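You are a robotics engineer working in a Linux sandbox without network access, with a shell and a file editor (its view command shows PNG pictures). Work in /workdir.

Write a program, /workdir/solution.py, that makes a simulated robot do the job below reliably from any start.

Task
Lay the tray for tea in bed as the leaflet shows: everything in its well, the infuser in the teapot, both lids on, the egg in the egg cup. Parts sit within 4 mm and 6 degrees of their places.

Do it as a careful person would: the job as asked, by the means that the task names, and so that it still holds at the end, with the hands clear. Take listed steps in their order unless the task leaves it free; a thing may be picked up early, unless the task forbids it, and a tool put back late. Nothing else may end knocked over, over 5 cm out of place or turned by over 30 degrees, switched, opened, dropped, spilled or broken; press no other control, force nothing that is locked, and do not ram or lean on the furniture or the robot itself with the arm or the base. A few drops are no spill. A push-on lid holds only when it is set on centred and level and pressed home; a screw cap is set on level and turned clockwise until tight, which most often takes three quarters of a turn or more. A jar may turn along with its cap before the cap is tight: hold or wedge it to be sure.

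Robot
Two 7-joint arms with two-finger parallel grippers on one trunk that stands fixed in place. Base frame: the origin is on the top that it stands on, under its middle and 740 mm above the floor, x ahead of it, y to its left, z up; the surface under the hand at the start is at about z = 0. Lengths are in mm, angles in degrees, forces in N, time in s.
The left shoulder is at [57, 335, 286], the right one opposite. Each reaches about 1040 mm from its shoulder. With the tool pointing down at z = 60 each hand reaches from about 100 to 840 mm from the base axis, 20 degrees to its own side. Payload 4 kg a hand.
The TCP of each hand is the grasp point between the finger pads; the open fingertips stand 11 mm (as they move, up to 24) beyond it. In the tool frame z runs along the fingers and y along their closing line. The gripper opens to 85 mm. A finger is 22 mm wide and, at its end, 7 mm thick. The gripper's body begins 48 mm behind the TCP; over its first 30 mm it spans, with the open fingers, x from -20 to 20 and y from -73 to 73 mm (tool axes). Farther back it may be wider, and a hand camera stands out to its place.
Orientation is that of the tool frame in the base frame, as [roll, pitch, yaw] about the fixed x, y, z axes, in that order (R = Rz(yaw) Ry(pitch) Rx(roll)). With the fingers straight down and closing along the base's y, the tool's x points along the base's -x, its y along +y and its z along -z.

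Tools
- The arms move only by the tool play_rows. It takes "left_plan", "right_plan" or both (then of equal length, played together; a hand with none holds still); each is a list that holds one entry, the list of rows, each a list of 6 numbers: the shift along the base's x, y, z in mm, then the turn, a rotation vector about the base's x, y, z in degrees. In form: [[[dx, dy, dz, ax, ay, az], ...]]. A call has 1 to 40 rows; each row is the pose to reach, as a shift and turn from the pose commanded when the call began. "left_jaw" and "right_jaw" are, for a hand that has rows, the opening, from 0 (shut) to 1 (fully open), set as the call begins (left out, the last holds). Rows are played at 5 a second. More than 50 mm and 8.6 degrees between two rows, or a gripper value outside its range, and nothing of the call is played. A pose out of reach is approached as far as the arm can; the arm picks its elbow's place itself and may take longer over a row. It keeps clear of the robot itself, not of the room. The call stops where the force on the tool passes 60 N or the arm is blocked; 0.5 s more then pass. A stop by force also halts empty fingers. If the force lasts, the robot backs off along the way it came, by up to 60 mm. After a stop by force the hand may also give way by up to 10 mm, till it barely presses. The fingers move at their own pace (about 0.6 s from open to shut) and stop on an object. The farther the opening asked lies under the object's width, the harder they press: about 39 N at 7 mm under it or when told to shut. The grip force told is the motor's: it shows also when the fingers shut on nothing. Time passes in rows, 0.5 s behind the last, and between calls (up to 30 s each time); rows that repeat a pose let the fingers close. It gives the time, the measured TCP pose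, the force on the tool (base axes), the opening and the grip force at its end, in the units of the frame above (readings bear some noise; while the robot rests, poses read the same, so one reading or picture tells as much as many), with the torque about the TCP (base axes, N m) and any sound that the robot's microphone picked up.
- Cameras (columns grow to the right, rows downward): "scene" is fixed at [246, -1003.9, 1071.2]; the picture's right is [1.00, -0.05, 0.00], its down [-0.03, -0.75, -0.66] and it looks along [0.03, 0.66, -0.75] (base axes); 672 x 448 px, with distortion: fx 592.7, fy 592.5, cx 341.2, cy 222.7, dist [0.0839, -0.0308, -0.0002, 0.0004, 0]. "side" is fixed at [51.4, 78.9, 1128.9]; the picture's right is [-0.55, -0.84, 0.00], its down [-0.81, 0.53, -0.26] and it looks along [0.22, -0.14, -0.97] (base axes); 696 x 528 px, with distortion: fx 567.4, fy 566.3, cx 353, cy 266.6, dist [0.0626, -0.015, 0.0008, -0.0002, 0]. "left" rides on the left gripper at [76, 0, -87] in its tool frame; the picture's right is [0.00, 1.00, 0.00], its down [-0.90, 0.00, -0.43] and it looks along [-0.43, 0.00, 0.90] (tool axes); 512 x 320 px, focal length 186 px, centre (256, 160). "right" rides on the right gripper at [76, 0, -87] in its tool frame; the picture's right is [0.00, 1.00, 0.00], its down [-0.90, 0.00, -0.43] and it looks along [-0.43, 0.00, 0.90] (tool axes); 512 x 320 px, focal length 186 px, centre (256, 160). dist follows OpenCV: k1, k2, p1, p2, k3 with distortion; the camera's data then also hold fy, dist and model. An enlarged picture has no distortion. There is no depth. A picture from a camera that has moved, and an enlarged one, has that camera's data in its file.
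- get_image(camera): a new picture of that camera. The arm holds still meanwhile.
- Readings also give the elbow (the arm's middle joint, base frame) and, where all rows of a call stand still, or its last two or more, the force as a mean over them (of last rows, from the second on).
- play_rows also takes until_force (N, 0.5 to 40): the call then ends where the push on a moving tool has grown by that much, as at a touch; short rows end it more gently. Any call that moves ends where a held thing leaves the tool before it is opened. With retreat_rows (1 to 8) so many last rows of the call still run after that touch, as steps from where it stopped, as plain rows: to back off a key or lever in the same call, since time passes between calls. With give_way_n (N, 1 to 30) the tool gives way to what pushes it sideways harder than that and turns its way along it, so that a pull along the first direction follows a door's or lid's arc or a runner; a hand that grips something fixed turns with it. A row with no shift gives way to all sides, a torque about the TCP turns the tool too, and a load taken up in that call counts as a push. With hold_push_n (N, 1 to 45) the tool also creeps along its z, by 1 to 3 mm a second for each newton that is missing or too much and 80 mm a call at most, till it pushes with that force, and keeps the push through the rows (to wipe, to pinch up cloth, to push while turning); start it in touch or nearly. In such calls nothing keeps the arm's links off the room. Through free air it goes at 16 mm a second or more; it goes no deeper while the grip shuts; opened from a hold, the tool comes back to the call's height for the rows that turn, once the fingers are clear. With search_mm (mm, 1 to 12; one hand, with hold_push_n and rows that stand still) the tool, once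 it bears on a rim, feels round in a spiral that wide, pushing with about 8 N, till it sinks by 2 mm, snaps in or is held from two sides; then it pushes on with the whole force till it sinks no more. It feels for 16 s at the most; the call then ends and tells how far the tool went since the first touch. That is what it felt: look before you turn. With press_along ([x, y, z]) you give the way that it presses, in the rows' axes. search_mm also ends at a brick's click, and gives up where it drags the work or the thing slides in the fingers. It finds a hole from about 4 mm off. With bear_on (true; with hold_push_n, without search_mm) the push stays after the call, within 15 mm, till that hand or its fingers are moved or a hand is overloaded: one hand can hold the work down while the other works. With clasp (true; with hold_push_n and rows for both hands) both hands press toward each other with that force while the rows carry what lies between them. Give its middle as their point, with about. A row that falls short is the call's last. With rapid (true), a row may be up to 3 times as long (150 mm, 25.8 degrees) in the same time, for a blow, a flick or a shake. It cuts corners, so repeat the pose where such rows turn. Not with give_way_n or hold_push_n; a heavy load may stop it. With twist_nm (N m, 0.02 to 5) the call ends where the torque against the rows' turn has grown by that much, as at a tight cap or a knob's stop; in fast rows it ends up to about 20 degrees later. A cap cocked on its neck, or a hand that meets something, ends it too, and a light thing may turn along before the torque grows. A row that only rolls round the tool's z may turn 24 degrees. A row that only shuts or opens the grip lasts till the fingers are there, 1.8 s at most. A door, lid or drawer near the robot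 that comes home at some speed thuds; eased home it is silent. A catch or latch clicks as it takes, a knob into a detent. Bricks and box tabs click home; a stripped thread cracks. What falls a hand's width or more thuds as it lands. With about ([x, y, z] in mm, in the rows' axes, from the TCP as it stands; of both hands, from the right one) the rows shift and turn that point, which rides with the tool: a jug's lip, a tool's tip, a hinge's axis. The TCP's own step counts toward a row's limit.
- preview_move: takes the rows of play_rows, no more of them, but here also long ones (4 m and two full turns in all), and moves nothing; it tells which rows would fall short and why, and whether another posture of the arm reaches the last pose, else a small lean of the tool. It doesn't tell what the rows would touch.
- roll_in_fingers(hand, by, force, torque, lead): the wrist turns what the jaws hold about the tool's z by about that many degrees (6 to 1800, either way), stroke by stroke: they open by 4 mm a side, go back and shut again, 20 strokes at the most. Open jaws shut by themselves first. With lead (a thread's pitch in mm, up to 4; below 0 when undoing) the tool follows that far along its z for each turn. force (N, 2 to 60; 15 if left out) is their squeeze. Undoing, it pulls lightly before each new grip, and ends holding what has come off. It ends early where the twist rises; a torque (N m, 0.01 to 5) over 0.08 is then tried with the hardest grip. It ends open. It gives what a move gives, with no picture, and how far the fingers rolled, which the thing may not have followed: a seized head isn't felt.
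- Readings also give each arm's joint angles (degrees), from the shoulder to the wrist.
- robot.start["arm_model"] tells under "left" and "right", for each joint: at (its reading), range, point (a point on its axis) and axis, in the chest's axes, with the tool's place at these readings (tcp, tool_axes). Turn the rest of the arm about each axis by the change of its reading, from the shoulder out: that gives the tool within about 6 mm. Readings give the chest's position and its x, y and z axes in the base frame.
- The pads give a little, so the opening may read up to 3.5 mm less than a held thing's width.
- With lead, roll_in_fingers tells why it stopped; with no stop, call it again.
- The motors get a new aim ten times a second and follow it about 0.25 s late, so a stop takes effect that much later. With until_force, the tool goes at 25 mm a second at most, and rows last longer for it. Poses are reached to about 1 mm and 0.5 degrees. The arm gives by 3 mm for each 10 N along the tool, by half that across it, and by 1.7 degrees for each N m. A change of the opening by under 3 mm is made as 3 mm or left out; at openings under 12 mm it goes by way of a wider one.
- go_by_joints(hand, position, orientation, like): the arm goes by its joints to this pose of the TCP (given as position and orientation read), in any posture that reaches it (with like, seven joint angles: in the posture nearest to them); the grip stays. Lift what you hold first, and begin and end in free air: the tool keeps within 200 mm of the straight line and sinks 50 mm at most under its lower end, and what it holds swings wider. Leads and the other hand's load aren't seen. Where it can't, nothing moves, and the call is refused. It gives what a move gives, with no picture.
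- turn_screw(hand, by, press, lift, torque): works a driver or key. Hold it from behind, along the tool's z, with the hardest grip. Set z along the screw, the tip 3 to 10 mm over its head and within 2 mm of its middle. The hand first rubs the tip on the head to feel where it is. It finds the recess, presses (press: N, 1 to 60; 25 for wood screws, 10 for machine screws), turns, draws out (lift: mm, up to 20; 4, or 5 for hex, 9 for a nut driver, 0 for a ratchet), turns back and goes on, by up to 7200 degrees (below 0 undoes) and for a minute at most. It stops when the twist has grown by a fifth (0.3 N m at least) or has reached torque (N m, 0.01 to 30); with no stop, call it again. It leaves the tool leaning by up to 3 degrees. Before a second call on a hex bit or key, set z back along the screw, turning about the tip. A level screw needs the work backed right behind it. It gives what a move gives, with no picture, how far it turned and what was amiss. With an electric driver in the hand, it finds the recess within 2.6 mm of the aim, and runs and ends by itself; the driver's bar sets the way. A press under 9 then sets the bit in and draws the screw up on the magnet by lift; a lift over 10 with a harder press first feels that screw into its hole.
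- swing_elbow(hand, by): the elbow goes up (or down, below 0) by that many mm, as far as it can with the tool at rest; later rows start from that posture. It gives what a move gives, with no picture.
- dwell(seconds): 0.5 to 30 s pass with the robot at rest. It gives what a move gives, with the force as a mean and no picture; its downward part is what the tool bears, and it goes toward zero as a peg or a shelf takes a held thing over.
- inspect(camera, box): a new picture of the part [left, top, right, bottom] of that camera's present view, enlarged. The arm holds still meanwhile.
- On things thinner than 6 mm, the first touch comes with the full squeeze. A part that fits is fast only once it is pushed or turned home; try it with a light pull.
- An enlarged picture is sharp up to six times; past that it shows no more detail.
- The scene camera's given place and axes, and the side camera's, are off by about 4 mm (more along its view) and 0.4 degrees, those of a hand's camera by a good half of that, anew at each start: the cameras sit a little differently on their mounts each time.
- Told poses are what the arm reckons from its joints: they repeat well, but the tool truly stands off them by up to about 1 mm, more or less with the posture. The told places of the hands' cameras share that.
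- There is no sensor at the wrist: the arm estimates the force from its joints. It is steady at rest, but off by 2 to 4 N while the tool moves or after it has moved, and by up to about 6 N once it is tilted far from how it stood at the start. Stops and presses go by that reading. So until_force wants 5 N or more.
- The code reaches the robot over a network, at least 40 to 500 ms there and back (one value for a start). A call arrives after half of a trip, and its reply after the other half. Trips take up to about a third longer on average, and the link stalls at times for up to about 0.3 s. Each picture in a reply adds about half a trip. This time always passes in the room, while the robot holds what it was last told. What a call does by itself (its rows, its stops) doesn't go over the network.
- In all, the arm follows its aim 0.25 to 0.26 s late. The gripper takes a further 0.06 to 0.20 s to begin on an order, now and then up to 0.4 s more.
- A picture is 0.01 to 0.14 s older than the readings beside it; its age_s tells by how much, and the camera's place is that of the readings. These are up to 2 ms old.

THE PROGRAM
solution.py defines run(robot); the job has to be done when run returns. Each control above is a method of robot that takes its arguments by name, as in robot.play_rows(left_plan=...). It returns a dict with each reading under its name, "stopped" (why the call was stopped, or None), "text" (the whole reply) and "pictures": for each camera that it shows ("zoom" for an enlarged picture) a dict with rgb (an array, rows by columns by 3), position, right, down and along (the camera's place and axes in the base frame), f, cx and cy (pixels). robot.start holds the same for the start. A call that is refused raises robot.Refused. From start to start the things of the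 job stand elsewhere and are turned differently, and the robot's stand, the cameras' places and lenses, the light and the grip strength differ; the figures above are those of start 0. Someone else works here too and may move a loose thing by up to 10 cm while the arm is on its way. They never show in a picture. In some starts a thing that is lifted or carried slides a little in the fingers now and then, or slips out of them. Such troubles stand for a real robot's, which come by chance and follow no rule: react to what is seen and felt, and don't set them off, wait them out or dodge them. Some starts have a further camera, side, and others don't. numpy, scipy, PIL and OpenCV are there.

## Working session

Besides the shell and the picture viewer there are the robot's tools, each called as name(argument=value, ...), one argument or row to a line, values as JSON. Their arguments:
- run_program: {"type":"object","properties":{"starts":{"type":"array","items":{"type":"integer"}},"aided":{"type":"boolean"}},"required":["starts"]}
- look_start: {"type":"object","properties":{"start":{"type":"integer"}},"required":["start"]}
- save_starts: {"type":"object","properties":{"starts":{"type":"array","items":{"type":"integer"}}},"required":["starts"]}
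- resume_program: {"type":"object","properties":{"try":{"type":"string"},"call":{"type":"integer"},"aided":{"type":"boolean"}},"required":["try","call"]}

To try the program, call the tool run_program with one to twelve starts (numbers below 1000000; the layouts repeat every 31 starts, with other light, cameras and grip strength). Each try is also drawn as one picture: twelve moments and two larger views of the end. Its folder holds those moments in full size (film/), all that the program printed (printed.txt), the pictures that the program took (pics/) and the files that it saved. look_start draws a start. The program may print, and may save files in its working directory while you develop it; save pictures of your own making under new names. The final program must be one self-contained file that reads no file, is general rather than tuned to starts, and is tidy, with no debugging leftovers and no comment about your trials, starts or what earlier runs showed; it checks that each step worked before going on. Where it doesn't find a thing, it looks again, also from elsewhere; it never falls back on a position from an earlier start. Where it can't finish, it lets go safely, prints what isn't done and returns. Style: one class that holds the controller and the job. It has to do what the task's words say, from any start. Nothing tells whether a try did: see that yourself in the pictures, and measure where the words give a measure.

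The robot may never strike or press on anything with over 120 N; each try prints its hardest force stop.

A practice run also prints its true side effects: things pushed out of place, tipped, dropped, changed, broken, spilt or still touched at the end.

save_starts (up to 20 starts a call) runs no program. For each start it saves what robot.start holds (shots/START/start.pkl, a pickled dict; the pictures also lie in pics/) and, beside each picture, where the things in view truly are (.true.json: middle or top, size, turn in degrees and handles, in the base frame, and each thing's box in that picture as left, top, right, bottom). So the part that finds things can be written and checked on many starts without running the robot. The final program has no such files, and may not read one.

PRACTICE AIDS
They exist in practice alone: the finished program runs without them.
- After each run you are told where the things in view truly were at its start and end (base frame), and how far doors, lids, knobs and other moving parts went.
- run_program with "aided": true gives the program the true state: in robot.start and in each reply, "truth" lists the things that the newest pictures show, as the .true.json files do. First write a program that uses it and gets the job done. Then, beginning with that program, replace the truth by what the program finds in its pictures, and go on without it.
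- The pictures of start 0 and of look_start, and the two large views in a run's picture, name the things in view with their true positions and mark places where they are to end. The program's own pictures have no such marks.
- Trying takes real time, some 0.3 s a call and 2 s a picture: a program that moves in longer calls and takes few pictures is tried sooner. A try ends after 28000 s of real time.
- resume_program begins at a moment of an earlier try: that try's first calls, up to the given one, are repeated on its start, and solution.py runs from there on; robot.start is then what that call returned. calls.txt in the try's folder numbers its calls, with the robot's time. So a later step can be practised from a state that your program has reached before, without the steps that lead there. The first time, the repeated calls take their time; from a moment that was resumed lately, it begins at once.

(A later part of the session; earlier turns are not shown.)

```bash
cd /workdir && wc -l src/*.py && ls runs | tail -20 && cat build.sh && cat dev/harness.py
```

```text
  116 src/a_geometry.py
  143 src/b_arm.py
  137 src/c_shapes.py
  156 src/d_things.py
  138 src/e_vision.py
  288 src/f_finding.py
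  840 src/h_class.py
 1818 total
017_start13
017_start14
017_start21
018_start13
019_start13
020_start0
021_start13
022_start0
023_start0
023_start12
023_start13
023_start8
024_start11
024_start12
024_start13
024_start20
024_start23
024_start6
025_start2
025_start7
#!/bin/sh
cd /workdir; cat src/[a-h]_*.py $1 > solution.py; [ -n "$2" ] && echo "$2" >> solution.py; python -c "import solution"


def run(robot):
    import sys,json,time,traceback,pickle; out=sys.stdout; sys.stdout=open("log.txt","w",buffering=1); np.set_printoptions(precision=1,suppress=True,linewidth=190)
    N={'teapot':'small green teapot','infuser':'steel infuser','teapot lid':'green teapot lid','sugar pot':'white sugar pot','milk jug':'white milk jug','sugar lid':'white sugar lid','timer':'red sand timer','egg cup':'blue egg cup','egg':'boiled egg','cup':'yellow cup','tray':'bamboo bed tray','leaflet':'tea tray leaflet'}
    T={}; shots=[]; calls=[0]; J=[]; busy=set(); R={v:k for k,v in N.items()}
    class Proxy:
        def __getattr__(s,k):
            f=getattr(robot,k)
            if k in('start','Refused'): return f
            def g(**a):
                r=f(**a); calls[0]+=1
                if J and J[0].load: busy.add(J[0].load.name)
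                for t in r.get('truth') or []:
                    o=T.get(t['name']); n=R.get(t['name'],t['name']); T[t['name']]=t
                    if o and n not in busy and (norm(np.subtract(o['centre'],t['centre']))>3.5): print('      ! #%d MOVED %s %s -> %s tilt %s'%(calls[0],n,o['centre'],t['centre'],t.get('tilt',0)))
                    if n in busy and not (J[0].load and J[0].load.name==n): busy.discard(n)
                if r.get('stopped') or 'microphone' in r.get('text','') : print('      ! #%d'%calls[0],str(r.get('stopped'))[:90],[l[:150] for l in r['text'].split('\n') if 'microphone' in l or 'sound' in l] or '')
                return r
            return g
    job=TeaTray(Proxy()); J.append(job)
    def err(n):
        t=T.get(N.get(n))
        if not t or n not in job.things: return ''
        p=job.things[n]; c=to_base(p,np.array([0,{'milk jug':9,'cup':14.5}.get(n,0),t['size'][2]/2]))
        return 'ERR %s yaw %.1f ttilt %s'%(c-t['centre'],wrapped(azimuth(p[:,0])-t['yaw'],getattr(LOOKS.get(n),'period',360) or 1e-3),t.get('tilt',0))
    def wrap(k,after=None):
        f=getattr(job,k)
        def g(*a,**kw):
            if not after: print('%5.0f #%d p%d %s %s'%(job.readings['time'],calls[0],len(shots),k,' '.join(x if isinstance(x,str) else '%s %s %s yaw %s%s%s'%(x.name,x.hand,x.hold,x.yaw,' STATION'*(x.station is not None),' RIM'*(x.rim is not None)) for x in a if isinstance(x,(str,Record)))))
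            r=f(*a,**kw)
            if after: after(r,*a)
            return r
        g.__name__=k; setattr(job,k,g)
    for k in('lay','search','study','pick','carry','put','release','lower','recover','review','find_tray_again'): wrap(k)
    wrap('picture',lambda v,*a:shots.append(dict(hand=v.hand,width=job.width(v.hand),things=dict(job.things),camera=v.camera,robot=v.robot,balance=v.balance.copy(),angles={h:job.angles(h) for h in HANDS},bounds=job.bounds,truth=dict(T))))
    def attempt(step,*a):
        try: step(*a)
        except Exception as e:
            print('%s%s: %s'%(getattr(step,'__name__',''),a,e))
            if not isinstance(e,(RuntimeError,robot.Refused)): traceback.print_exc(file=sys.stdout); print('CRASH',file=out)
            if 'way back' in str(e): print('      angles',job.angles('left'),job.angles('right'))
            return False
        return True
    job.attempt=attempt
    if 'TIP' in globals():
        c0=job.carry
        def c1(goal):
            n,h=job.load.name,job.load.hand
            if n in TIP:
                ang=TIP.pop(n); job.move(h,straight(job.tools[h],shifted(job.tools[h],UP*25),20)); P=job.things[n]; Tl=job.tools[h]
                for sg in (1,-1,.7,-.7):
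                    Q=nudged(P,np.r_[0,0,0,Tl[:3,1]*ang*sg],middle_of(n,P)); Q=on_level(n,Q,14); path=straight(Tl,Q@job.load.grip,10); tr=follow(job.arms[h],job.angles(h),path)
                    if tr and job.track_gap(h,tr,50,[n])>5: break
                job.move(h,path); job.set_jaw(h,85); job.load=None; job.things[n]=P; job.lost.add(n); job.withdraw(h); raise RuntimeError('TIPPED')
            c0(goal)
        job.carry=c1
    last=[None]; m0=measure
    def m1(*a,**k): last[0]=m0(*a,**k); return last[0]
    globals()['measure']=m1
    def obs(r,n,*a):
        p=job.things[n]; s=last[0]; ok=n in PARTS and PARTS[n].host in job.things
        print('        p%d %s %s s%.2f c%.2f n%d tilt %.1f %s %s'%(len(shots)-1,n,{True:'ok',False:'UNSEEN',None:'HIDDEN'}[r],s.score,s.colour,s.count,tilt(p),'off %s'%step_between(job.seat(n),p,middle_of(n,p))[[0,1,2,5]] if ok and norm((job.seat(n)-p)[:2,3])<25 else p[:3,3],err(n)),'?'*(n in job.unsure))
    wrap('observe',obs)
    wrap('spot',lambda r,names,*a:print('      spot',list(names)[:2],r,'lost',job.lost,[n for n in names if n not in job.things]))
    wrap('survey',lambda r:print('%5.0f surveyed'%job.readings['time'],[int(v) for v in vars(job.bounds).values()],'tray',err('tray'),'leaflet',err('leaflet')[:30],'egg',err('egg'),'%.0f'%tilt(job.things.get('egg',np.eye(4))),T.get('succulent',{}).get('centre')))
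    wrap('set_jaw',lambda r,h,w:w in(0,35) and print('      jaw',h,w,job.readings[h+'_gripper_width'],job.readings[h+'_grasp_force'],'lean %.0f'%(180-tilt(job.tools[h]))))
    if 'ONLY' in globals():
        w0=job.wanting; job.wanting=lambda:[n for n in w0() if n in ONLY]
    try: job.work()
    except Exception: traceback.print_exc(file=sys.stdout); print('CRASH',file=out)
    print('end',job.readings['time'],'cpu %.0f'%time.process_time()); pickle.dump(shots,open('shots.pkl','wb'))
    if N['tray'] in T:
        tr=standing(np.multiply(T[N['tray']]['centre'],(1,1,0)),T[N['tray']]['yaw']); res=[]
        def nom(n): return np.zeros(3) if n=='tray' else nom(PARTS[n].host)+PARTS[n].seat
        for n in globals().get('ONLY',PARTS):
            t=T.get(N[n])
            if not t: continue
            d=to_own(tr,np.array(t['centre']))-nom(n)-(0,{'milk jug':9,'cup':14.5}.get(n,0),t['size'][2]/2); y=wrapped(t['yaw']-azimuth(tr[:,0]),PARTS[n].period or 1e-3)
            res.append('%s %.1f/%.0f/%.0f%s'%(n,norm(d),y,t.get('tilt',0),' BAD'*bool(norm(d)>3.5 or abs(y)>5 or t.get('tilt',0)>5)))
        print('TRUE',', '.join(res))
    print([n for n in PARTS if not job.in_place(n)],file=out)
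```

```bash
cd /workdir && cat src/a_geometry.py src/b_arm.py src/c_shapes.py src/d_things.py
```

```text
"""Lays the tea tray as the leaflet shows.

The hand cameras find every part by fitting the outline of its known shape to
the edges in the pictures. A planner picks a hand and a grasp that clear the
room at both ends, and each part is measured again in the fingers, lowered
until it is felt to sit, and checked in its place.

Lengths are in mm and angles in degrees. A pose is a 4 x 4 matrix in the base
frame. A thing's own frame has its origin under its axis, at its foot.
"""
from functools import lru_cache
from itertools import chain, islice, product
from types import SimpleNamespace as Record

import cv2
import numpy as np
from scipy.ndimage import gaussian_filter1d, maximum_filter
from scipy.spatial.transform import Rotation

X, Y, UP = np.eye(3)


# ---------------------------------------------------------------- geometry

def norm(vectors):
    return np.sqrt(np.sum(np.square(vectors), axis=-1))


def unit(vectors):
    return vectors / np.maximum(norm(vectors), 1e-9)[..., None]


def wrapped(angle, period=360):
    return (angle + period / 2) % period - period / 2


def heading(angle):
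    """The level unit vectors at these azimuths."""
    angle = np.radians(angle)
    return np.stack([np.cos(angle), np.sin(angle), np.zeros_like(angle)], axis=-1)


def azimuth(vector):
    return np.degrees(np.arctan2(vector[1], vector[0]))


def turn(vector):
    """The rotation matrix of a rotation vector."""
    return cv2.Rodrigues(np.radians(vector, dtype=float))[0]


def turn_vector(rotation):
    return Rotation.from_matrix(rotation[:3, :3]).as_rotvec(degrees=True)


def frame(position=(0, 0, 0), rotation=np.eye(3)):
    pose = np.eye(4)
    pose[:3, :3], pose[:3, 3] = rotation, position
    return pose


def standing(position, yaw=0):
    return frame(position, turn(UP * yaw))


def inverse(pose):
    return frame(-pose[:3, 3] @ pose[:3, :3], pose[:3, :3].T)


def to_base(pose, points):
    return points @ pose[:3, :3].T + pose[:3, 3]


def to_own(pose, points):
    return (points - pose[:3, 3]) @ pose[:3, :3]


def shifted(pose, shift):
    return frame(pose[:3, 3] + shift, pose[:3, :3])


def at_height(pose, z):
    return shifted(pose, UP * (z - pose[2, 3]))


def nudged(pose, step, about):
    """The pose after a shift (step[:3]) and a turn (step[3:]) about a point."""
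    rotation = turn(step[3:])
    return frame(about + step[:3] - rotation @ about, rotation) @ pose


def step_between(start, end, about=None):
    """The shift and turn about a point that take one pose to another."""
    about = start[:3, 3] if about is None else about
    motion = end @ inverse(start)
    return np.r_[to_base(motion, about) - about, turn_vector(motion)]


def tilt(pose, other=np.eye(4)):
    """The angle between the z axes of two poses."""
    return np.degrees(np.arccos(np.clip(pose[:3, 2] @ other[:3, 2], -1, 1)))


def spaced(corners, spacing):
    """Points about this far apart along a polyline."""
    corners = np.asarray(corners, float)
    along = np.r_[0, np.cumsum(norm(np.diff(corners[:, :3], axis=0)))]
    stations = np.linspace(0, along[-1], max(2, round(along[-1] / spacing) + 1))
    return np.stack([np.interp(stations, along, column) for column in corners.T], axis=1)


def tool_rotation(side, lean=0):
    """Fingers down, the camera at this azimuth, the fingers leaning toward it."""
    return turn(UP * side) @ np.diag([1., -1, -1]) @ turn(Y * lean)


# ------------------------------------------------------------ arm and hand

UPPER_ARM, FOREARM, WRIST_TO_TCP = 420.8, 314.3, 309.5
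OPEN = 85.0
HANDS = ("left", "right")
HAND_CAMERA = frame((76, 0, -87), turn(Y * -25.5) @ turn(UP * 90))
JOINT_MARGINS = np.array([4, 4, 4, 1.5, 4, 3, 5])
MAST = np.vstack([spaced([(0, 0, 10, 55), (0, 0, 60, 55)], 25),
                  spaced([(70, 0, 115, 38), (-90, 0, 115, 38)], 30),
                  spaced([(-20, 0, 115, 45), (-95, 0, 805, 45)], 40)])


def other(hand):
    return HANDS[1 - HANDS.index(hand)]


def arm_model(start, hand):
    """The arm's joint axes and its tool's pose with all joints at zero."""
    told = start["arm_model"][hand]
    points, axes = np.array(told["point"], float), np.array(told["axis"], float)
    tool = frame(told["tcp"], np.transpose(told["tool_axes"]))
    for joint, angle in enumerate(told["at"]):
        undo = nudged(np.eye(4), np.r_[0, 0, 0, -angle * axes[joint]], points[joint])
        points[joint + 1:] = to_base(undo, points[joint + 1:])
        axes[joint + 1:] = axes[joint + 1:] @ undo[:3, :3].T
        tool = undo @ tool
    chest = np.array(start["chest position"])
    shoulder = np.r_[points[0, :2], points[1, 2]] + chest
    limits = np.array(told["range"], float).T
    limits[0, [3, 5]] = 20, 6  # elbow and wrist are kept bent
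    return Record(points=points + chest, axes=np.round(axes), limits=limits,
                  tool=frame(tool[:3, 3] + chest, np.round(tool[:3, :3])), shoulder=shoulder,
                  pillar=spaced([(*shoulder[:2], 10, 52), (*shoulder, 52)], 30))


def forward(arm, angles):
    """The joints' points and axes and the tool's pose at these joint angles."""
    rotation, shift = np.eye(3), np.zeros(3)
    points, axes = np.empty((7, 3)), np.empty((7, 3))
    for joint, angle in enumerate(angles):
        points[joint] = rotation @ arm.points[joint] + shift
        axes[joint] = rotation @ arm.axes[joint]
        step = turn(axes[joint] * angle)
        rotation, shift = step @ rotation, step @ (shift - points[joint]) + points[joint]
    return points, axes, frame(shift, rotation) @ arm.tool


def leeway(arm, angles):
    """How far each joint is from its nearer limit."""
    return np.minimum(angles - arm.limits[0], arm.limits[1] - angles)


def posture(arm, tool, swing=0):
    """Joint angles for a tool pose, the elbow swung so far from its top; or None."""
    wrist = tool[:3, 3] - WRIST_TO_TCP * tool[:3, 2] - arm.shoulder
    reach = norm(wrist)
    if not 150 < reach < UPPER_ARM + FOREARM - 5:
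        return None
    line = wrist / reach
    along = (UPPER_ARM ** 2 + reach ** 2 - FOREARM ** 2) / (2 * reach)
    aside = turn(line * swing) @ unit(UP - line * line[2])
    elbow = along * line + np.sqrt(UPPER_ARM ** 2 - along ** 2) * aside
    sense = 1 if elbow[:2] @ wrist[:2] > 0 else -1
    q1, q2 = azimuth(sense * elbow), sense * np.degrees(np.arccos(elbow[2] / UPPER_ARM))
    rotation = turn(UP * q1) @ turn(Y * q2)
    forearm = unit(wrist - elbow) @ rotation
    q3, q4 = azimuth(forearm), np.degrees(np.arccos(forearm[2]))
    rest = (rotation @ turn(UP * q3) @ turn(Y * q4)).T @ tool[:3, :3] @ arm.tool[:3, :3].T
    q5, q6 = azimuth(rest[:, 2]), np.degrees(np.arccos(rest[2, 2]))
    q7 = azimuth((-rest[2, 0], rest[2, 1]))
    angles = np.array([q1, q2, q3, q4, q5, q6, q7]) * arm.axes.sum(axis=1)
    return angles if np.all(leeway(arm, angles) > JOINT_MARGINS) else None


def follow(arm, angles, path, care=1.0):
    """The joint angles that the robot takes along a path; None at a joint's limit."""
    scale = np.r_[np.full(3, 1e-3), np.full(3, np.pi / 180)]
    track, margins = [], np.minimum(care * JOINT_MARGINS, leeway(arm, angles) - 1)
    for pose in path:
        for _ in range(2):
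            points, axes, tool = forward(arm, angles)
            jacobian = np.hstack([np.cross(axes, tool[:3, 3] - points) / 1000, axes]).T
            error = step_between(tool, pose) * scale
            angles = angles + np.degrees(jacobian.T @ np.linalg.solve(
                jacobian @ jacobian.T + 1e-6 * np.eye(6), error))
        if norm(error[:3]) > 0.01 or np.any(leeway(arm, angles) < margins):
            return None
        track.append(angles)
    return track


def straight(start, end, stride=40, long_way=False):
    """Poses along a straight line, each within one row of the last."""
    shift, rotation = end[:3, 3] - start[:3, 3], end[:3, :3] @ start[:3, :3].T
    yaw = wrapped(2 * azimuth(Rotation.from_matrix(rotation).as_quat()[[3, 2]]))
    lean = turn_vector(turn(-UP * yaw) @ rotation)
    if long_way:
        yaw -= np.copysign(360, yaw)
    count = max(1, int(np.ceil(max(norm(shift) / stride, np.hypot(yaw, norm(lean)) / 8))))
    return [frame(start[:3, 3] + shift * part, turn(UP * yaw * part) @ turn(lean * part) @ start[:3, :3])
            for part in np.arange(1, count + 1) / count]


def fingertip(width):
    """How far the fingertips stand beyond the TCP at this opening."""
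    return 11 + (np.sqrt(57.15 ** 2 - (width / 2 - 4.9) ** 2) - 43) * 13 / 13.9


@lru_cache(maxsize=None)
def hand_balls(width):
    """Balls (x, y, z, radius) in the tool frame that cover the hand."""
    y, z = width / 2, fingertip(width)
    knuckle = np.interp(width, (0, 40, 85), (56, 62, 67)), np.interp(width, (0, 40, 85), (-66, -76, -88))
    chains = [[(x, y + 3.7, z - 3.7, 4.4), (x, y + 3.7, z - 35, 4.4)] for x in (-7.3, 0, 7.3)]
    chains += [[(0, y + 8, z - 12, 7), (0, y + 10, z - 44, 8)]]
    chains += [[(x, y + 8, z - 45, 8), (x, 13, -78, 8)] for x in (-12, 12)]
    chains += [[(x, y + 12, z - 47, 9), (x, y + 25, z - 52, 10), (x, *knuckle, 11), (x, 35, -100, 11)]
               for x in (-7, 7)]
    finger = np.vstack([spaced(corners, 1.5 * corners[0][3]) for corners in chains])
    body = [(0, -14, -69, 22), (0, 14, -69, 22), (0, 0, -100, 42), (0, 0, -130, 42), (0, 0, -160, 46),
            (-43, 0, -101, 26), (80, 0, -98, 25), (55, 0, -112, 20), (54, -24, -154, 33), (54, 24, -154, 33),
            (0, 0, -200, 50), (0, 0, -240, 50), (0, 0, -275, 50)]
    return np.vstack([finger, finger * (1, -1, 1, 1), body])


def placed(pose, balls):
    return np.c_[to_base(pose, balls[:, :3]), balls[:, 3]]


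def arm_balls(arm, angles):
    """Balls that cover the upper arm, and balls that cover the forearm."""
    points = forward(arm, angles)[0]
    shoulder, elbow, wrist = np.r_[arm.shoulder, 66], np.r_[points[3], 66], np.r_[points[5], 56]
    return np.linspace(shoulder, elbow, 9), np.linspace(elbow, wrist, 7)[1:]


def gap(balls, others):
    """For each ball, the distance to the nearest of the others."""
    squares = (np.sum(balls[:, :3] ** 2, axis=1)[:, None] + np.sum(others[:, :3] ** 2, axis=1)
               - 2 * balls[:, :3] @ others[:, :3].T)
    return np.min(np.sqrt(np.maximum(squares, 0)) - others[:, 3], axis=1) - balls[:, 3]


# ------------------------------------------------------------------ shapes

CELL, RIM = 0.25, 30


def shape(profile=(), tubes=(), boxes=(), holes=(), wires=()):
    """A solid: a turned profile (r, z) with tubes (x, y, z, r), or boxes with round holes.

    The profile runs from the axis out along the foot, up the outside and back
    to the axis. Wires are further edges, as lines through points.
    """
    solid = Record(profile=np.array(profile, float), boxes=boxes, holes=holes, field=None)
    runs = [spaced(tube, 2.5) for tube in tubes]
    solid.balls = np.vstack(runs + [np.empty((0, 4))])
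    solid.runs = np.vstack([unit(np.gradient(run[:, :3], axis=0)) for run in runs] + [np.empty((0, 3))])
    lines = [spaced(wire, 5) for wire in wires]
    solid.wires = np.vstack([np.c_[line, unit(np.gradient(line, axis=0))] for line in lines]
                            + [np.empty((0, 6))])
    if len(profile):
        radius, height = solid.profile.max(axis=0)
        corners = np.array([(-radius, -radius, 0), (radius, radius, height)])
        mask = np.zeros((int((radius + RIM) / CELL), int((height + 2 * RIM) / CELL)), np.uint8)
        cv2.fillPoly(mask, [np.int32((solid.profile + (0, RIM))[:, ::-1] / CELL + 0.5)], 1)
        outside, inside = (cv2.distanceTransform(part, cv2.DIST_L2, cv2.DIST_MASK_PRECISE)
                           for part in (1 - mask, mask))
        solid.field = (outside - inside + mask) * CELL
        sides = unit(np.diff(solid.profile, axis=0))
        solid.normals = np.c_[sides[:, 1], -sides[:, 0]]
        solid.creases = np.sum(sides[:-1] * sides[1:], axis=1) < np.cos(np.radians(38))
        solid.skin = np.vstack([solid.balls] + [
            np.c_[circle(0, 0, z, r, int(r / 2) + 2), np.zeros(int(r / 2) + 2)]
            for r, z in spaced(solid.profile[:solid.profile[:, 1].argmax() + 1], 10)])
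        solid.rings = np.array([(vertex, angle) for vertex, (r, _) in enumerate(solid.profile[1:-1])
                                for angle in np.linspace(0, 360, int(2 * r) + 6, endpoint=False)])
    else:
        corners = np.vstack([to_base(pose, np.array(list(product(*zip(-half, half))))) for pose, half in boxes])
    solid.low, solid.high = corners.min(axis=0), corners.max(axis=0)
    solid.middle = (solid.low + solid.high) / 2
    solid.size = max([norm(solid.high - solid.middle), *(norm(solid.balls[:, :3] - solid.middle) + solid.balls[:, 3])])
    return solid


def box(low, high, pose=np.eye(4)):
    low, high = np.array(low, float), np.array(high, float)
    return pose @ frame((low + high) / 2), (high - low) / 2


def circle(x, y, z, radius, count=145):
    return (x, y, z) + radius * heading(np.linspace(0, 360, count))


def core_distance(solid, points):
    """How far points in its own frame lie outside a solid, tubes aside."""
    if solid.field is not None:
        cells = np.stack([np.hypot(points[..., 0], points[..., 1]), points[..., 2] + RIM], axis=-1) / CELL
        held = np.clip(cells, 0, np.array(solid.field.shape) - 1)
        near = solid.field[tuple(np.moveaxis(np.int32(held + 0.5), -1, 0))]
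        return np.where(near > 0, np.hypot(near, norm(cells - held) * CELL), near)
    beyond = np.array([np.abs(to_own(pose, points)) - half for pose, half in solid.boxes])
    near = np.min(norm(np.maximum(beyond, 0)) + np.minimum(beyond.max(axis=-1), 0), axis=0)
    for x, y, floor, radius in solid.holes:
        near = np.maximum(near, np.minimum(radius - norm(points[..., :2] - (x, y)), points[..., 2] - floor))
    return near


def distance(solid, pose, balls):
    """How far each ball lies from a solid at a pose; only roughly where that is far."""
    points = to_own(pose, balls[:, :3])
    result = norm(points - solid.middle) - solid.size - balls[:, 3]
    near = result < 40
    if near.any():
        own = np.c_[points[near], balls[near, 3]]
        result[near] = core_distance(solid, own[:, :3]) - own[:, 3]
        if len(solid.balls):
            result[near] = np.minimum(result[near], gap(own, solid.balls))
    return result


def behind_balls(points, eye, balls):
    """Which points the balls hide from the eye."""
    rays, offsets = unit(points - eye), balls[:, :3] - eye
    along = rays @ offsets.T
    miss = np.sum(offsets ** 2, axis=1) - along ** 2 - balls[:, 3] ** 2
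    entry = along - np.sqrt(np.maximum(-miss, 0))
    return np.any((miss < 0) & (along > 0) & (entry < norm(points - eye)[:, None]), axis=1)


def behind(solid, points, eye, margin):
    """Which points the solid, grown by a margin, hides from the eye (all in its frame)."""
    hidden = behind_balls(points, eye, solid.balls + (0, 0, 0, margin))
    rays = unit(eye - points) + 1e-9
    grown = max(margin, 0)
    walls = (np.array([solid.low - grown, solid.high + grown])[:, None] - points) / rays
    enter = np.maximum(walls.min(axis=0).max(axis=1), 0)
    leave = np.minimum(walls.max(axis=0).min(axis=1), norm(eye - points))
    through = (leave > enter) & ~hidden
    if through.any():
        steps = enter[through, None] + (leave - enter)[through, None] * np.linspace(0.01, 1, 36) ** 1.3
        samples = points[through, None] + steps[..., None] * rays[through, None]
        hidden[through] = core_distance(solid, samples).min(axis=1) < margin
    return hidden


def turned_outline(solid, eye):
    """Points and directions along the rims and the silhouette of a turned profile."""
    vertex, outward = np.int32(solid.rings[:, 0]), heading(solid.rings[:, 1])
    r, z = solid.profile[vertex + 1].T
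    sight = np.c_[outward @ eye - r, eye[2] - z]
    before, after = (np.sum(sight * solid.normals[vertex + side], axis=1) > 0 for side in (0, 1))
    rings = np.c_[outward * r[:, None] + UP * z[:, None], np.cross(UP, outward)]
    lines = [rings[(before != after) | (before & solid.creases[vertex])]]
    for start, end, normal in zip(solid.profile, solid.profile[1:], solid.normals):
        level, reach = normal @ (start - (0, eye[2])), normal[0] * norm(eye[:2])
        count = round(norm(end - start) / 3)
        if abs(level) < abs(reach) and count:
            r, z = (start + np.outer((np.arange(count) + 0.5) / count, end - start)).T
            for outward in heading(azimuth(eye) + np.degrees(np.arccos(level / reach)) * np.array([-1, 1])):
                direction = normal[0] * UP - normal[1] * outward
                lines.append(np.c_[np.outer(r, outward) + np.outer(z, UP), np.tile(direction, (count, 1))])
    return np.vstack(lines)


def outline(solid, eye, part):
    """The edges of a solid that show from the eye, as rows of point and direction.

    The part is "body", "tubes" or "all". Everything is in the solid's frame.
    """
    lines = [solid.wires]
    if part != "tubes" and solid.field is not None:
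        lines.append(turned_outline(solid, eye))
    if part != "body":
        aside = unit(np.cross(solid.runs, solid.balls[:, :3] - eye)) * solid.balls[:, 3:]
        lines += [np.c_[solid.balls[:, :3] + side * aside, solid.runs] for side in (-1, 1)]
    lines = np.vstack(lines)
    return lines[~behind(solid, lines[:, :3], eye, -0.45)]


# ------------------------------------------------------------------ things

WELL_FLOOR, DECK = 6.5, 14.0
WELLS = {"teapot": (-62, 46, 47.5), "milk jug": (68, 66, 27.5), "sugar pot": (135, 62, 30.5),
         "cup": (88, -52, 43.5), "egg cup": (-30, -66, 22.5), "timer": (-115, -66, 17.5)}


def lid(radius):
    return shape([(0, 0), (21.5, 0), (23, 1.5), (23, 7), (radius, 7), (radius, 9.3), (radius - .7, 10), (7, 15),
                  (7, 19.5), (10, 22), (10, 29), (8.5, 31), (0, 31)])


SHAPES = {
    "teapot": shape(
        [(0, 0), (44, 0), (46, 2), (46, 12), (51, 21), (56, 33), (56, 52), (52.6, 62), (35.6, 84), (35.2, 87),
         (33.6, 92), (30, 92), (31, 83), (48, 61), (52, 52), (52, 33), (42, 12), (42, 4), (0, 4)],
        [[(49, 0, 69, 5), (75, 0, 75, 5), (86, 0, 66, 5), (87.5, 0, 47, 4.7), (82, 0, 38, 4.5), (57, 0, 30.5, 4.5)],
         [(-55, 0, 37, 10.3), (-71, 0, 46, 8.6), (-74.6, 0, 54, 8), (-79, 0, 74, 6.4), (-89.5, 0, 85.5, 5.5)]]),
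    "infuser": shape([(0, 0), (24, 0), (27.4, 3.2), (27.4, 52), (34, 52), (34, 55), (25.4, 55), (25.4, 2), (0, 2)]),
    "teapot lid": lid(34),
    "sugar pot": shape([(0, 0), (27.5, 0), (29, 2), (29, 50), (25.5, 50), (25.5, 4), (0, 4)]),
    "milk jug": shape(
        [(0, 0), (25, 0), (26, 1), (26, 34), (22, 55.5), (24, 67), (22.7, 68), (21.3, 67), (19.5, 55), (23, 34), (23, 4),
         (0, 4)],
        [[(0, 22, 56, 3.2), (0, 39, 56.5, 3.2), (0, 44, 51.5, 3.2), (0, 44, 32, 3.2), (0, 40, 26, 3.2), (0, 26, 21, 3.2)],
         [(0, -22, 59, 2), (0, -26.5, 64.5, 4)]]),
    "sugar lid": lid(29),
    "timer": shape([(0, 0), (15, 0), (16, 1), (16, 8), (1, 8), (1, 70), (16, 70), (16, 77), (15, 78), (0, 78)],
                   [[(*12.8 * heading(post)[:2], z, 2.1) for z in (9, 69)] for post in (0, 120, 240)]),
    "egg cup": shape([(0, 0), (19, 0), (21, 2), (21, 8.8), (13, 11.3), (12.6, 16.4), (23, 28), (25.4, 45), (22.6, 45),
                      (20.5, 30), (12, 22.5), (0, 20)]),
    "egg": shape([(21.2 * np.sin(a) * (1 + .1 * np.cos(a)), 28.5 - 28.5 * np.cos(a)) for a in np.linspace(0, np.pi, 19)]),
    "cup": shape(
        [(0, 0), (40, 0), (42, 2), (42, 68), (38.4, 68), (38.4, 5), (0, 5)],
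        [[(0, 42, 56, 4), (0, 60, 56, 4), (0, 65.7, 51, 4), (0, 65.7, 27, 4), (0, 60.5, 20, 3.6), (0, 42, 16, 3.6)]]),
    "egg ring": shape([(0, 0), (20, 0), (20, 13), (19, 14), (16, 14), (16, .5), (0, .5)]),
    "tray": shape(
        boxes=[box((-180, -120, 0), (180, 120, DECK)), box((-180, -120, 0), (-172, 120, 36)),
               box((172, -120, 0), (180, 120, 36)), box((-180, -120, 0), (180, -112, 30)),
               box((-180, 112, 0), (180, 120, 30))],
        holes=[(x, y, WELL_FLOOR, r) for x, y, r in WELLS.values()],
        wires=[circle(x, y, z, r) for x, y, r in WELLS.values() for z in (WELL_FLOOR, DECK)]
        + [[(-165, y, 30), (165, y, 30)] for y in (-120, -112, 112, 120)]
        + [[(x, -110, 36), (x, 110, 36)] for x in (-180, -172, 172, 180)]),
    "leaflet": shape(
        boxes=[box((-210, 0, 0), (210, 5, 301), frame((0, -97, 5), turn(X * -30.7))),
               box((-210, -96, 0), (210, 97, 5)), box((-200, 30, 0), (200, 97, 205))],
        wires=[[(-210, -97, 5), (210, -97, 5)], [(-210, 57, 264), (210, 57, 264)],
               [(-210, -97, 5), (-210, 57, 264)], [(210, -97, 5), (210, 57, 264)]]),
}


def part(host, seat, sink, hold, colour, rim, period=0, mark=None, leans=30, offset=0, slant=0, squeeze=0):
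    """What the job needs to know of a part.

    host, seat: what it goes on or in, and its place in that thing's frame.
    sink: how deep it goes into its seat.
    hold: the height of the grasp on it, its width there, how far the fingertips
        reach past that point, and the opening that the fingers come with.
    colour: its chroma (see there), and the spread of that.
    rim: the height and radius of its plainest round edge.
    period: the turn after which it looks the same again; 0 if it is round.
    mark: the side from which its turn shows best.
    leans: how far the fingers may lean from its axis.
    offset, slant: if it is pinched by its wall, how far from its axis that
        is, and by how much the wall flares out below.
    squeeze: the opening to ask for when holding it.
    """
    return Record(host=host, seat=np.array(seat, float), sink=sink, height=hold[0], width=hold[1], depth=hold[2],
                  opening=hold[3], colour=np.array(colour), rim=rim, period=period, mark=mark, leans=leans,
                  offset=offset, slant=slant, squeeze=squeeze)


def well(name):
    return "tray", (*WELLS[name][:2], 6), DECK - 6


WHITE = (-.18, .44, 0), (.06, .10, .7)
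PARTS = {  # in the leaflet's order
    "teapot": part(*well("teapot"), (83, 7.4, 15, 22), ((-.49, .29, -.9), (.10, .15, .7)), (92, 32), 360,
                   leans=0, offset=34.8, slant=27),
    "infuser": part("teapot", (0, 0, 40), 52, (53.5, 67, 3.2, 85), ((-.20, .50, -.2), (.08, .13, 1)), (55, 34)),
    "teapot lid": part("infuser", (0, 0, 48), 7, (26, 20, 6, 44), ((-.38, .38, .1), (.07, .10, .5)), (10, 34)),
    "sugar pot": part(*well("sugar pot"), (41, 57, 10, 80), WHITE, (50, 27.5), 360, mark=-90, leans=40),
    "milk jug": part(*well("milk jug"), (65, 47.5, 9, 72), WHITE, (68, 22.5), 360, mark=90),
    "sugar lid": part("sugar pot", (0, 0, 43), 7, (26, 20, 6, 44), WHITE, (10, 29)),
    "timer": part(*well("timer"), (74, 31.5, 8, 56), ((.60, .39, -.9), (.22, .15, .6)), (78, 16), 120),
    "egg cup": part(*well("egg cup"), (41, 51, 9, 74), ((-.55, .87, -1.1), (.18, .15, .7)), (45, 24), leans=40),
    "egg": part("egg cup", (0, 0, 20), 25, (26, 41, 6.5, 62), ((.13, .09, -.3), (.08, .08, .3)), (27, 21.5),
                leans=40, squeeze=35),
    "cup": part(*well("cup"), (57, 6, 11, 30), ((.13, -.74, -.6), (.12, .35, .6)), (68, 40.5), 360, mark=90,
                offset=40.2),
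}
LOOKS = {**PARTS, "egg ring": Record(colour=np.array(WHITE), rim=(14, 18), period=0)}
TABLE_SIZE, TABLE_COLOUR = np.array([800, 1200]), np.array([(.08, .27, -.9), (.09, .13, .6)])


def middle_of(name, pose):
    return to_base(pose, SHAPES[name].middle)


def lies(pose):
    return tilt(pose) > 50


def holds(name, pose, rim):
    """The ways to hold a part as it stands or lies, each as (side, lean, offset)."""
    spec = PARTS[name]
    leans = range(-spec.leans, spec.leans + 1, 10) if rim is None else [0]
    if lies(pose):
        leans = [sign * lean for sign in (-1, 1) for lean in (35, 45, 55, 65, 75, 90, 105)]
    return list(product(range(0, 360, 15), leans, {spec.offset, -spec.offset}))


def grip_for(name, pose, hold, rim):
    """The tool's pose, in a part's frame, for one of its holds.

    If a rim at some height surrounds the part, the fingers stand upright and end just above it.
    """
    spec, (side, lean, offset) = PARTS[name], hold
    if rim is not None and not lies(pose):
        tool = frame(to_base(pose, UP * spec.height), tool_rotation(side))
        return inverse(pose) @ at_height(tool, rim + 0.8 + fingertip(spec.width))
    rotation = tool_rotation(side + lies(pose) * azimuth(pose[2, :3]), lean)
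    return (frame(UP * spec.height, rotation) @ frame(Y * offset, turn(X * -spec.slant * np.sign(offset)))
            @ frame(UP * (spec.depth - fingertip(spec.width))))


def foot(name, pose):
    """The height of a part's lowest point."""
    balls = placed(pose, SHAPES[name].skin)
    return np.min(balls[:, 2] - balls[:, 3])


def on_level(name, pose, z):
    return shifted(pose, UP * (z - foot(name, pose)))


def support(name, pose, others):
    """The height at which a part's foot, lowered from above, comes to rest on the others."""
    levels, skin = np.arange(3, 125, 3), placed(on_level(name, pose, 0), SHAPES[name].skin)
    balls = (skin + np.outer(levels, (0, 0, 1, 0))[:, None]).reshape(-1, 4)
    depth = np.min([distance(solid, at, balls) for solid, at in others], axis=0).reshape(len(levels), -1).min(axis=1)
    return max(levels[depth < -2] + 4, default=4)


def finger_room(name, pose, grip):
    """How well the open hand keeps off a part and what it stands on, and the shut one off its handle and spout."""
    spec, solid = PARTS[name], SHAPES[name]
    balls = placed(grip, hand_balls(spec.opening))
    lowest = np.min(to_base(pose, balls[:, :3])[:, 2] - balls[:, 3]) - foot(name, pose)
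    room = min(distance(solid, np.eye(4), balls).min(), lowest / 2 - 1)
    if spec.period == 360 and len(solid.balls):
        room = min(room, gap(placed(grip, hand_balls(spec.width)), solid.balls).min())
    return room
```

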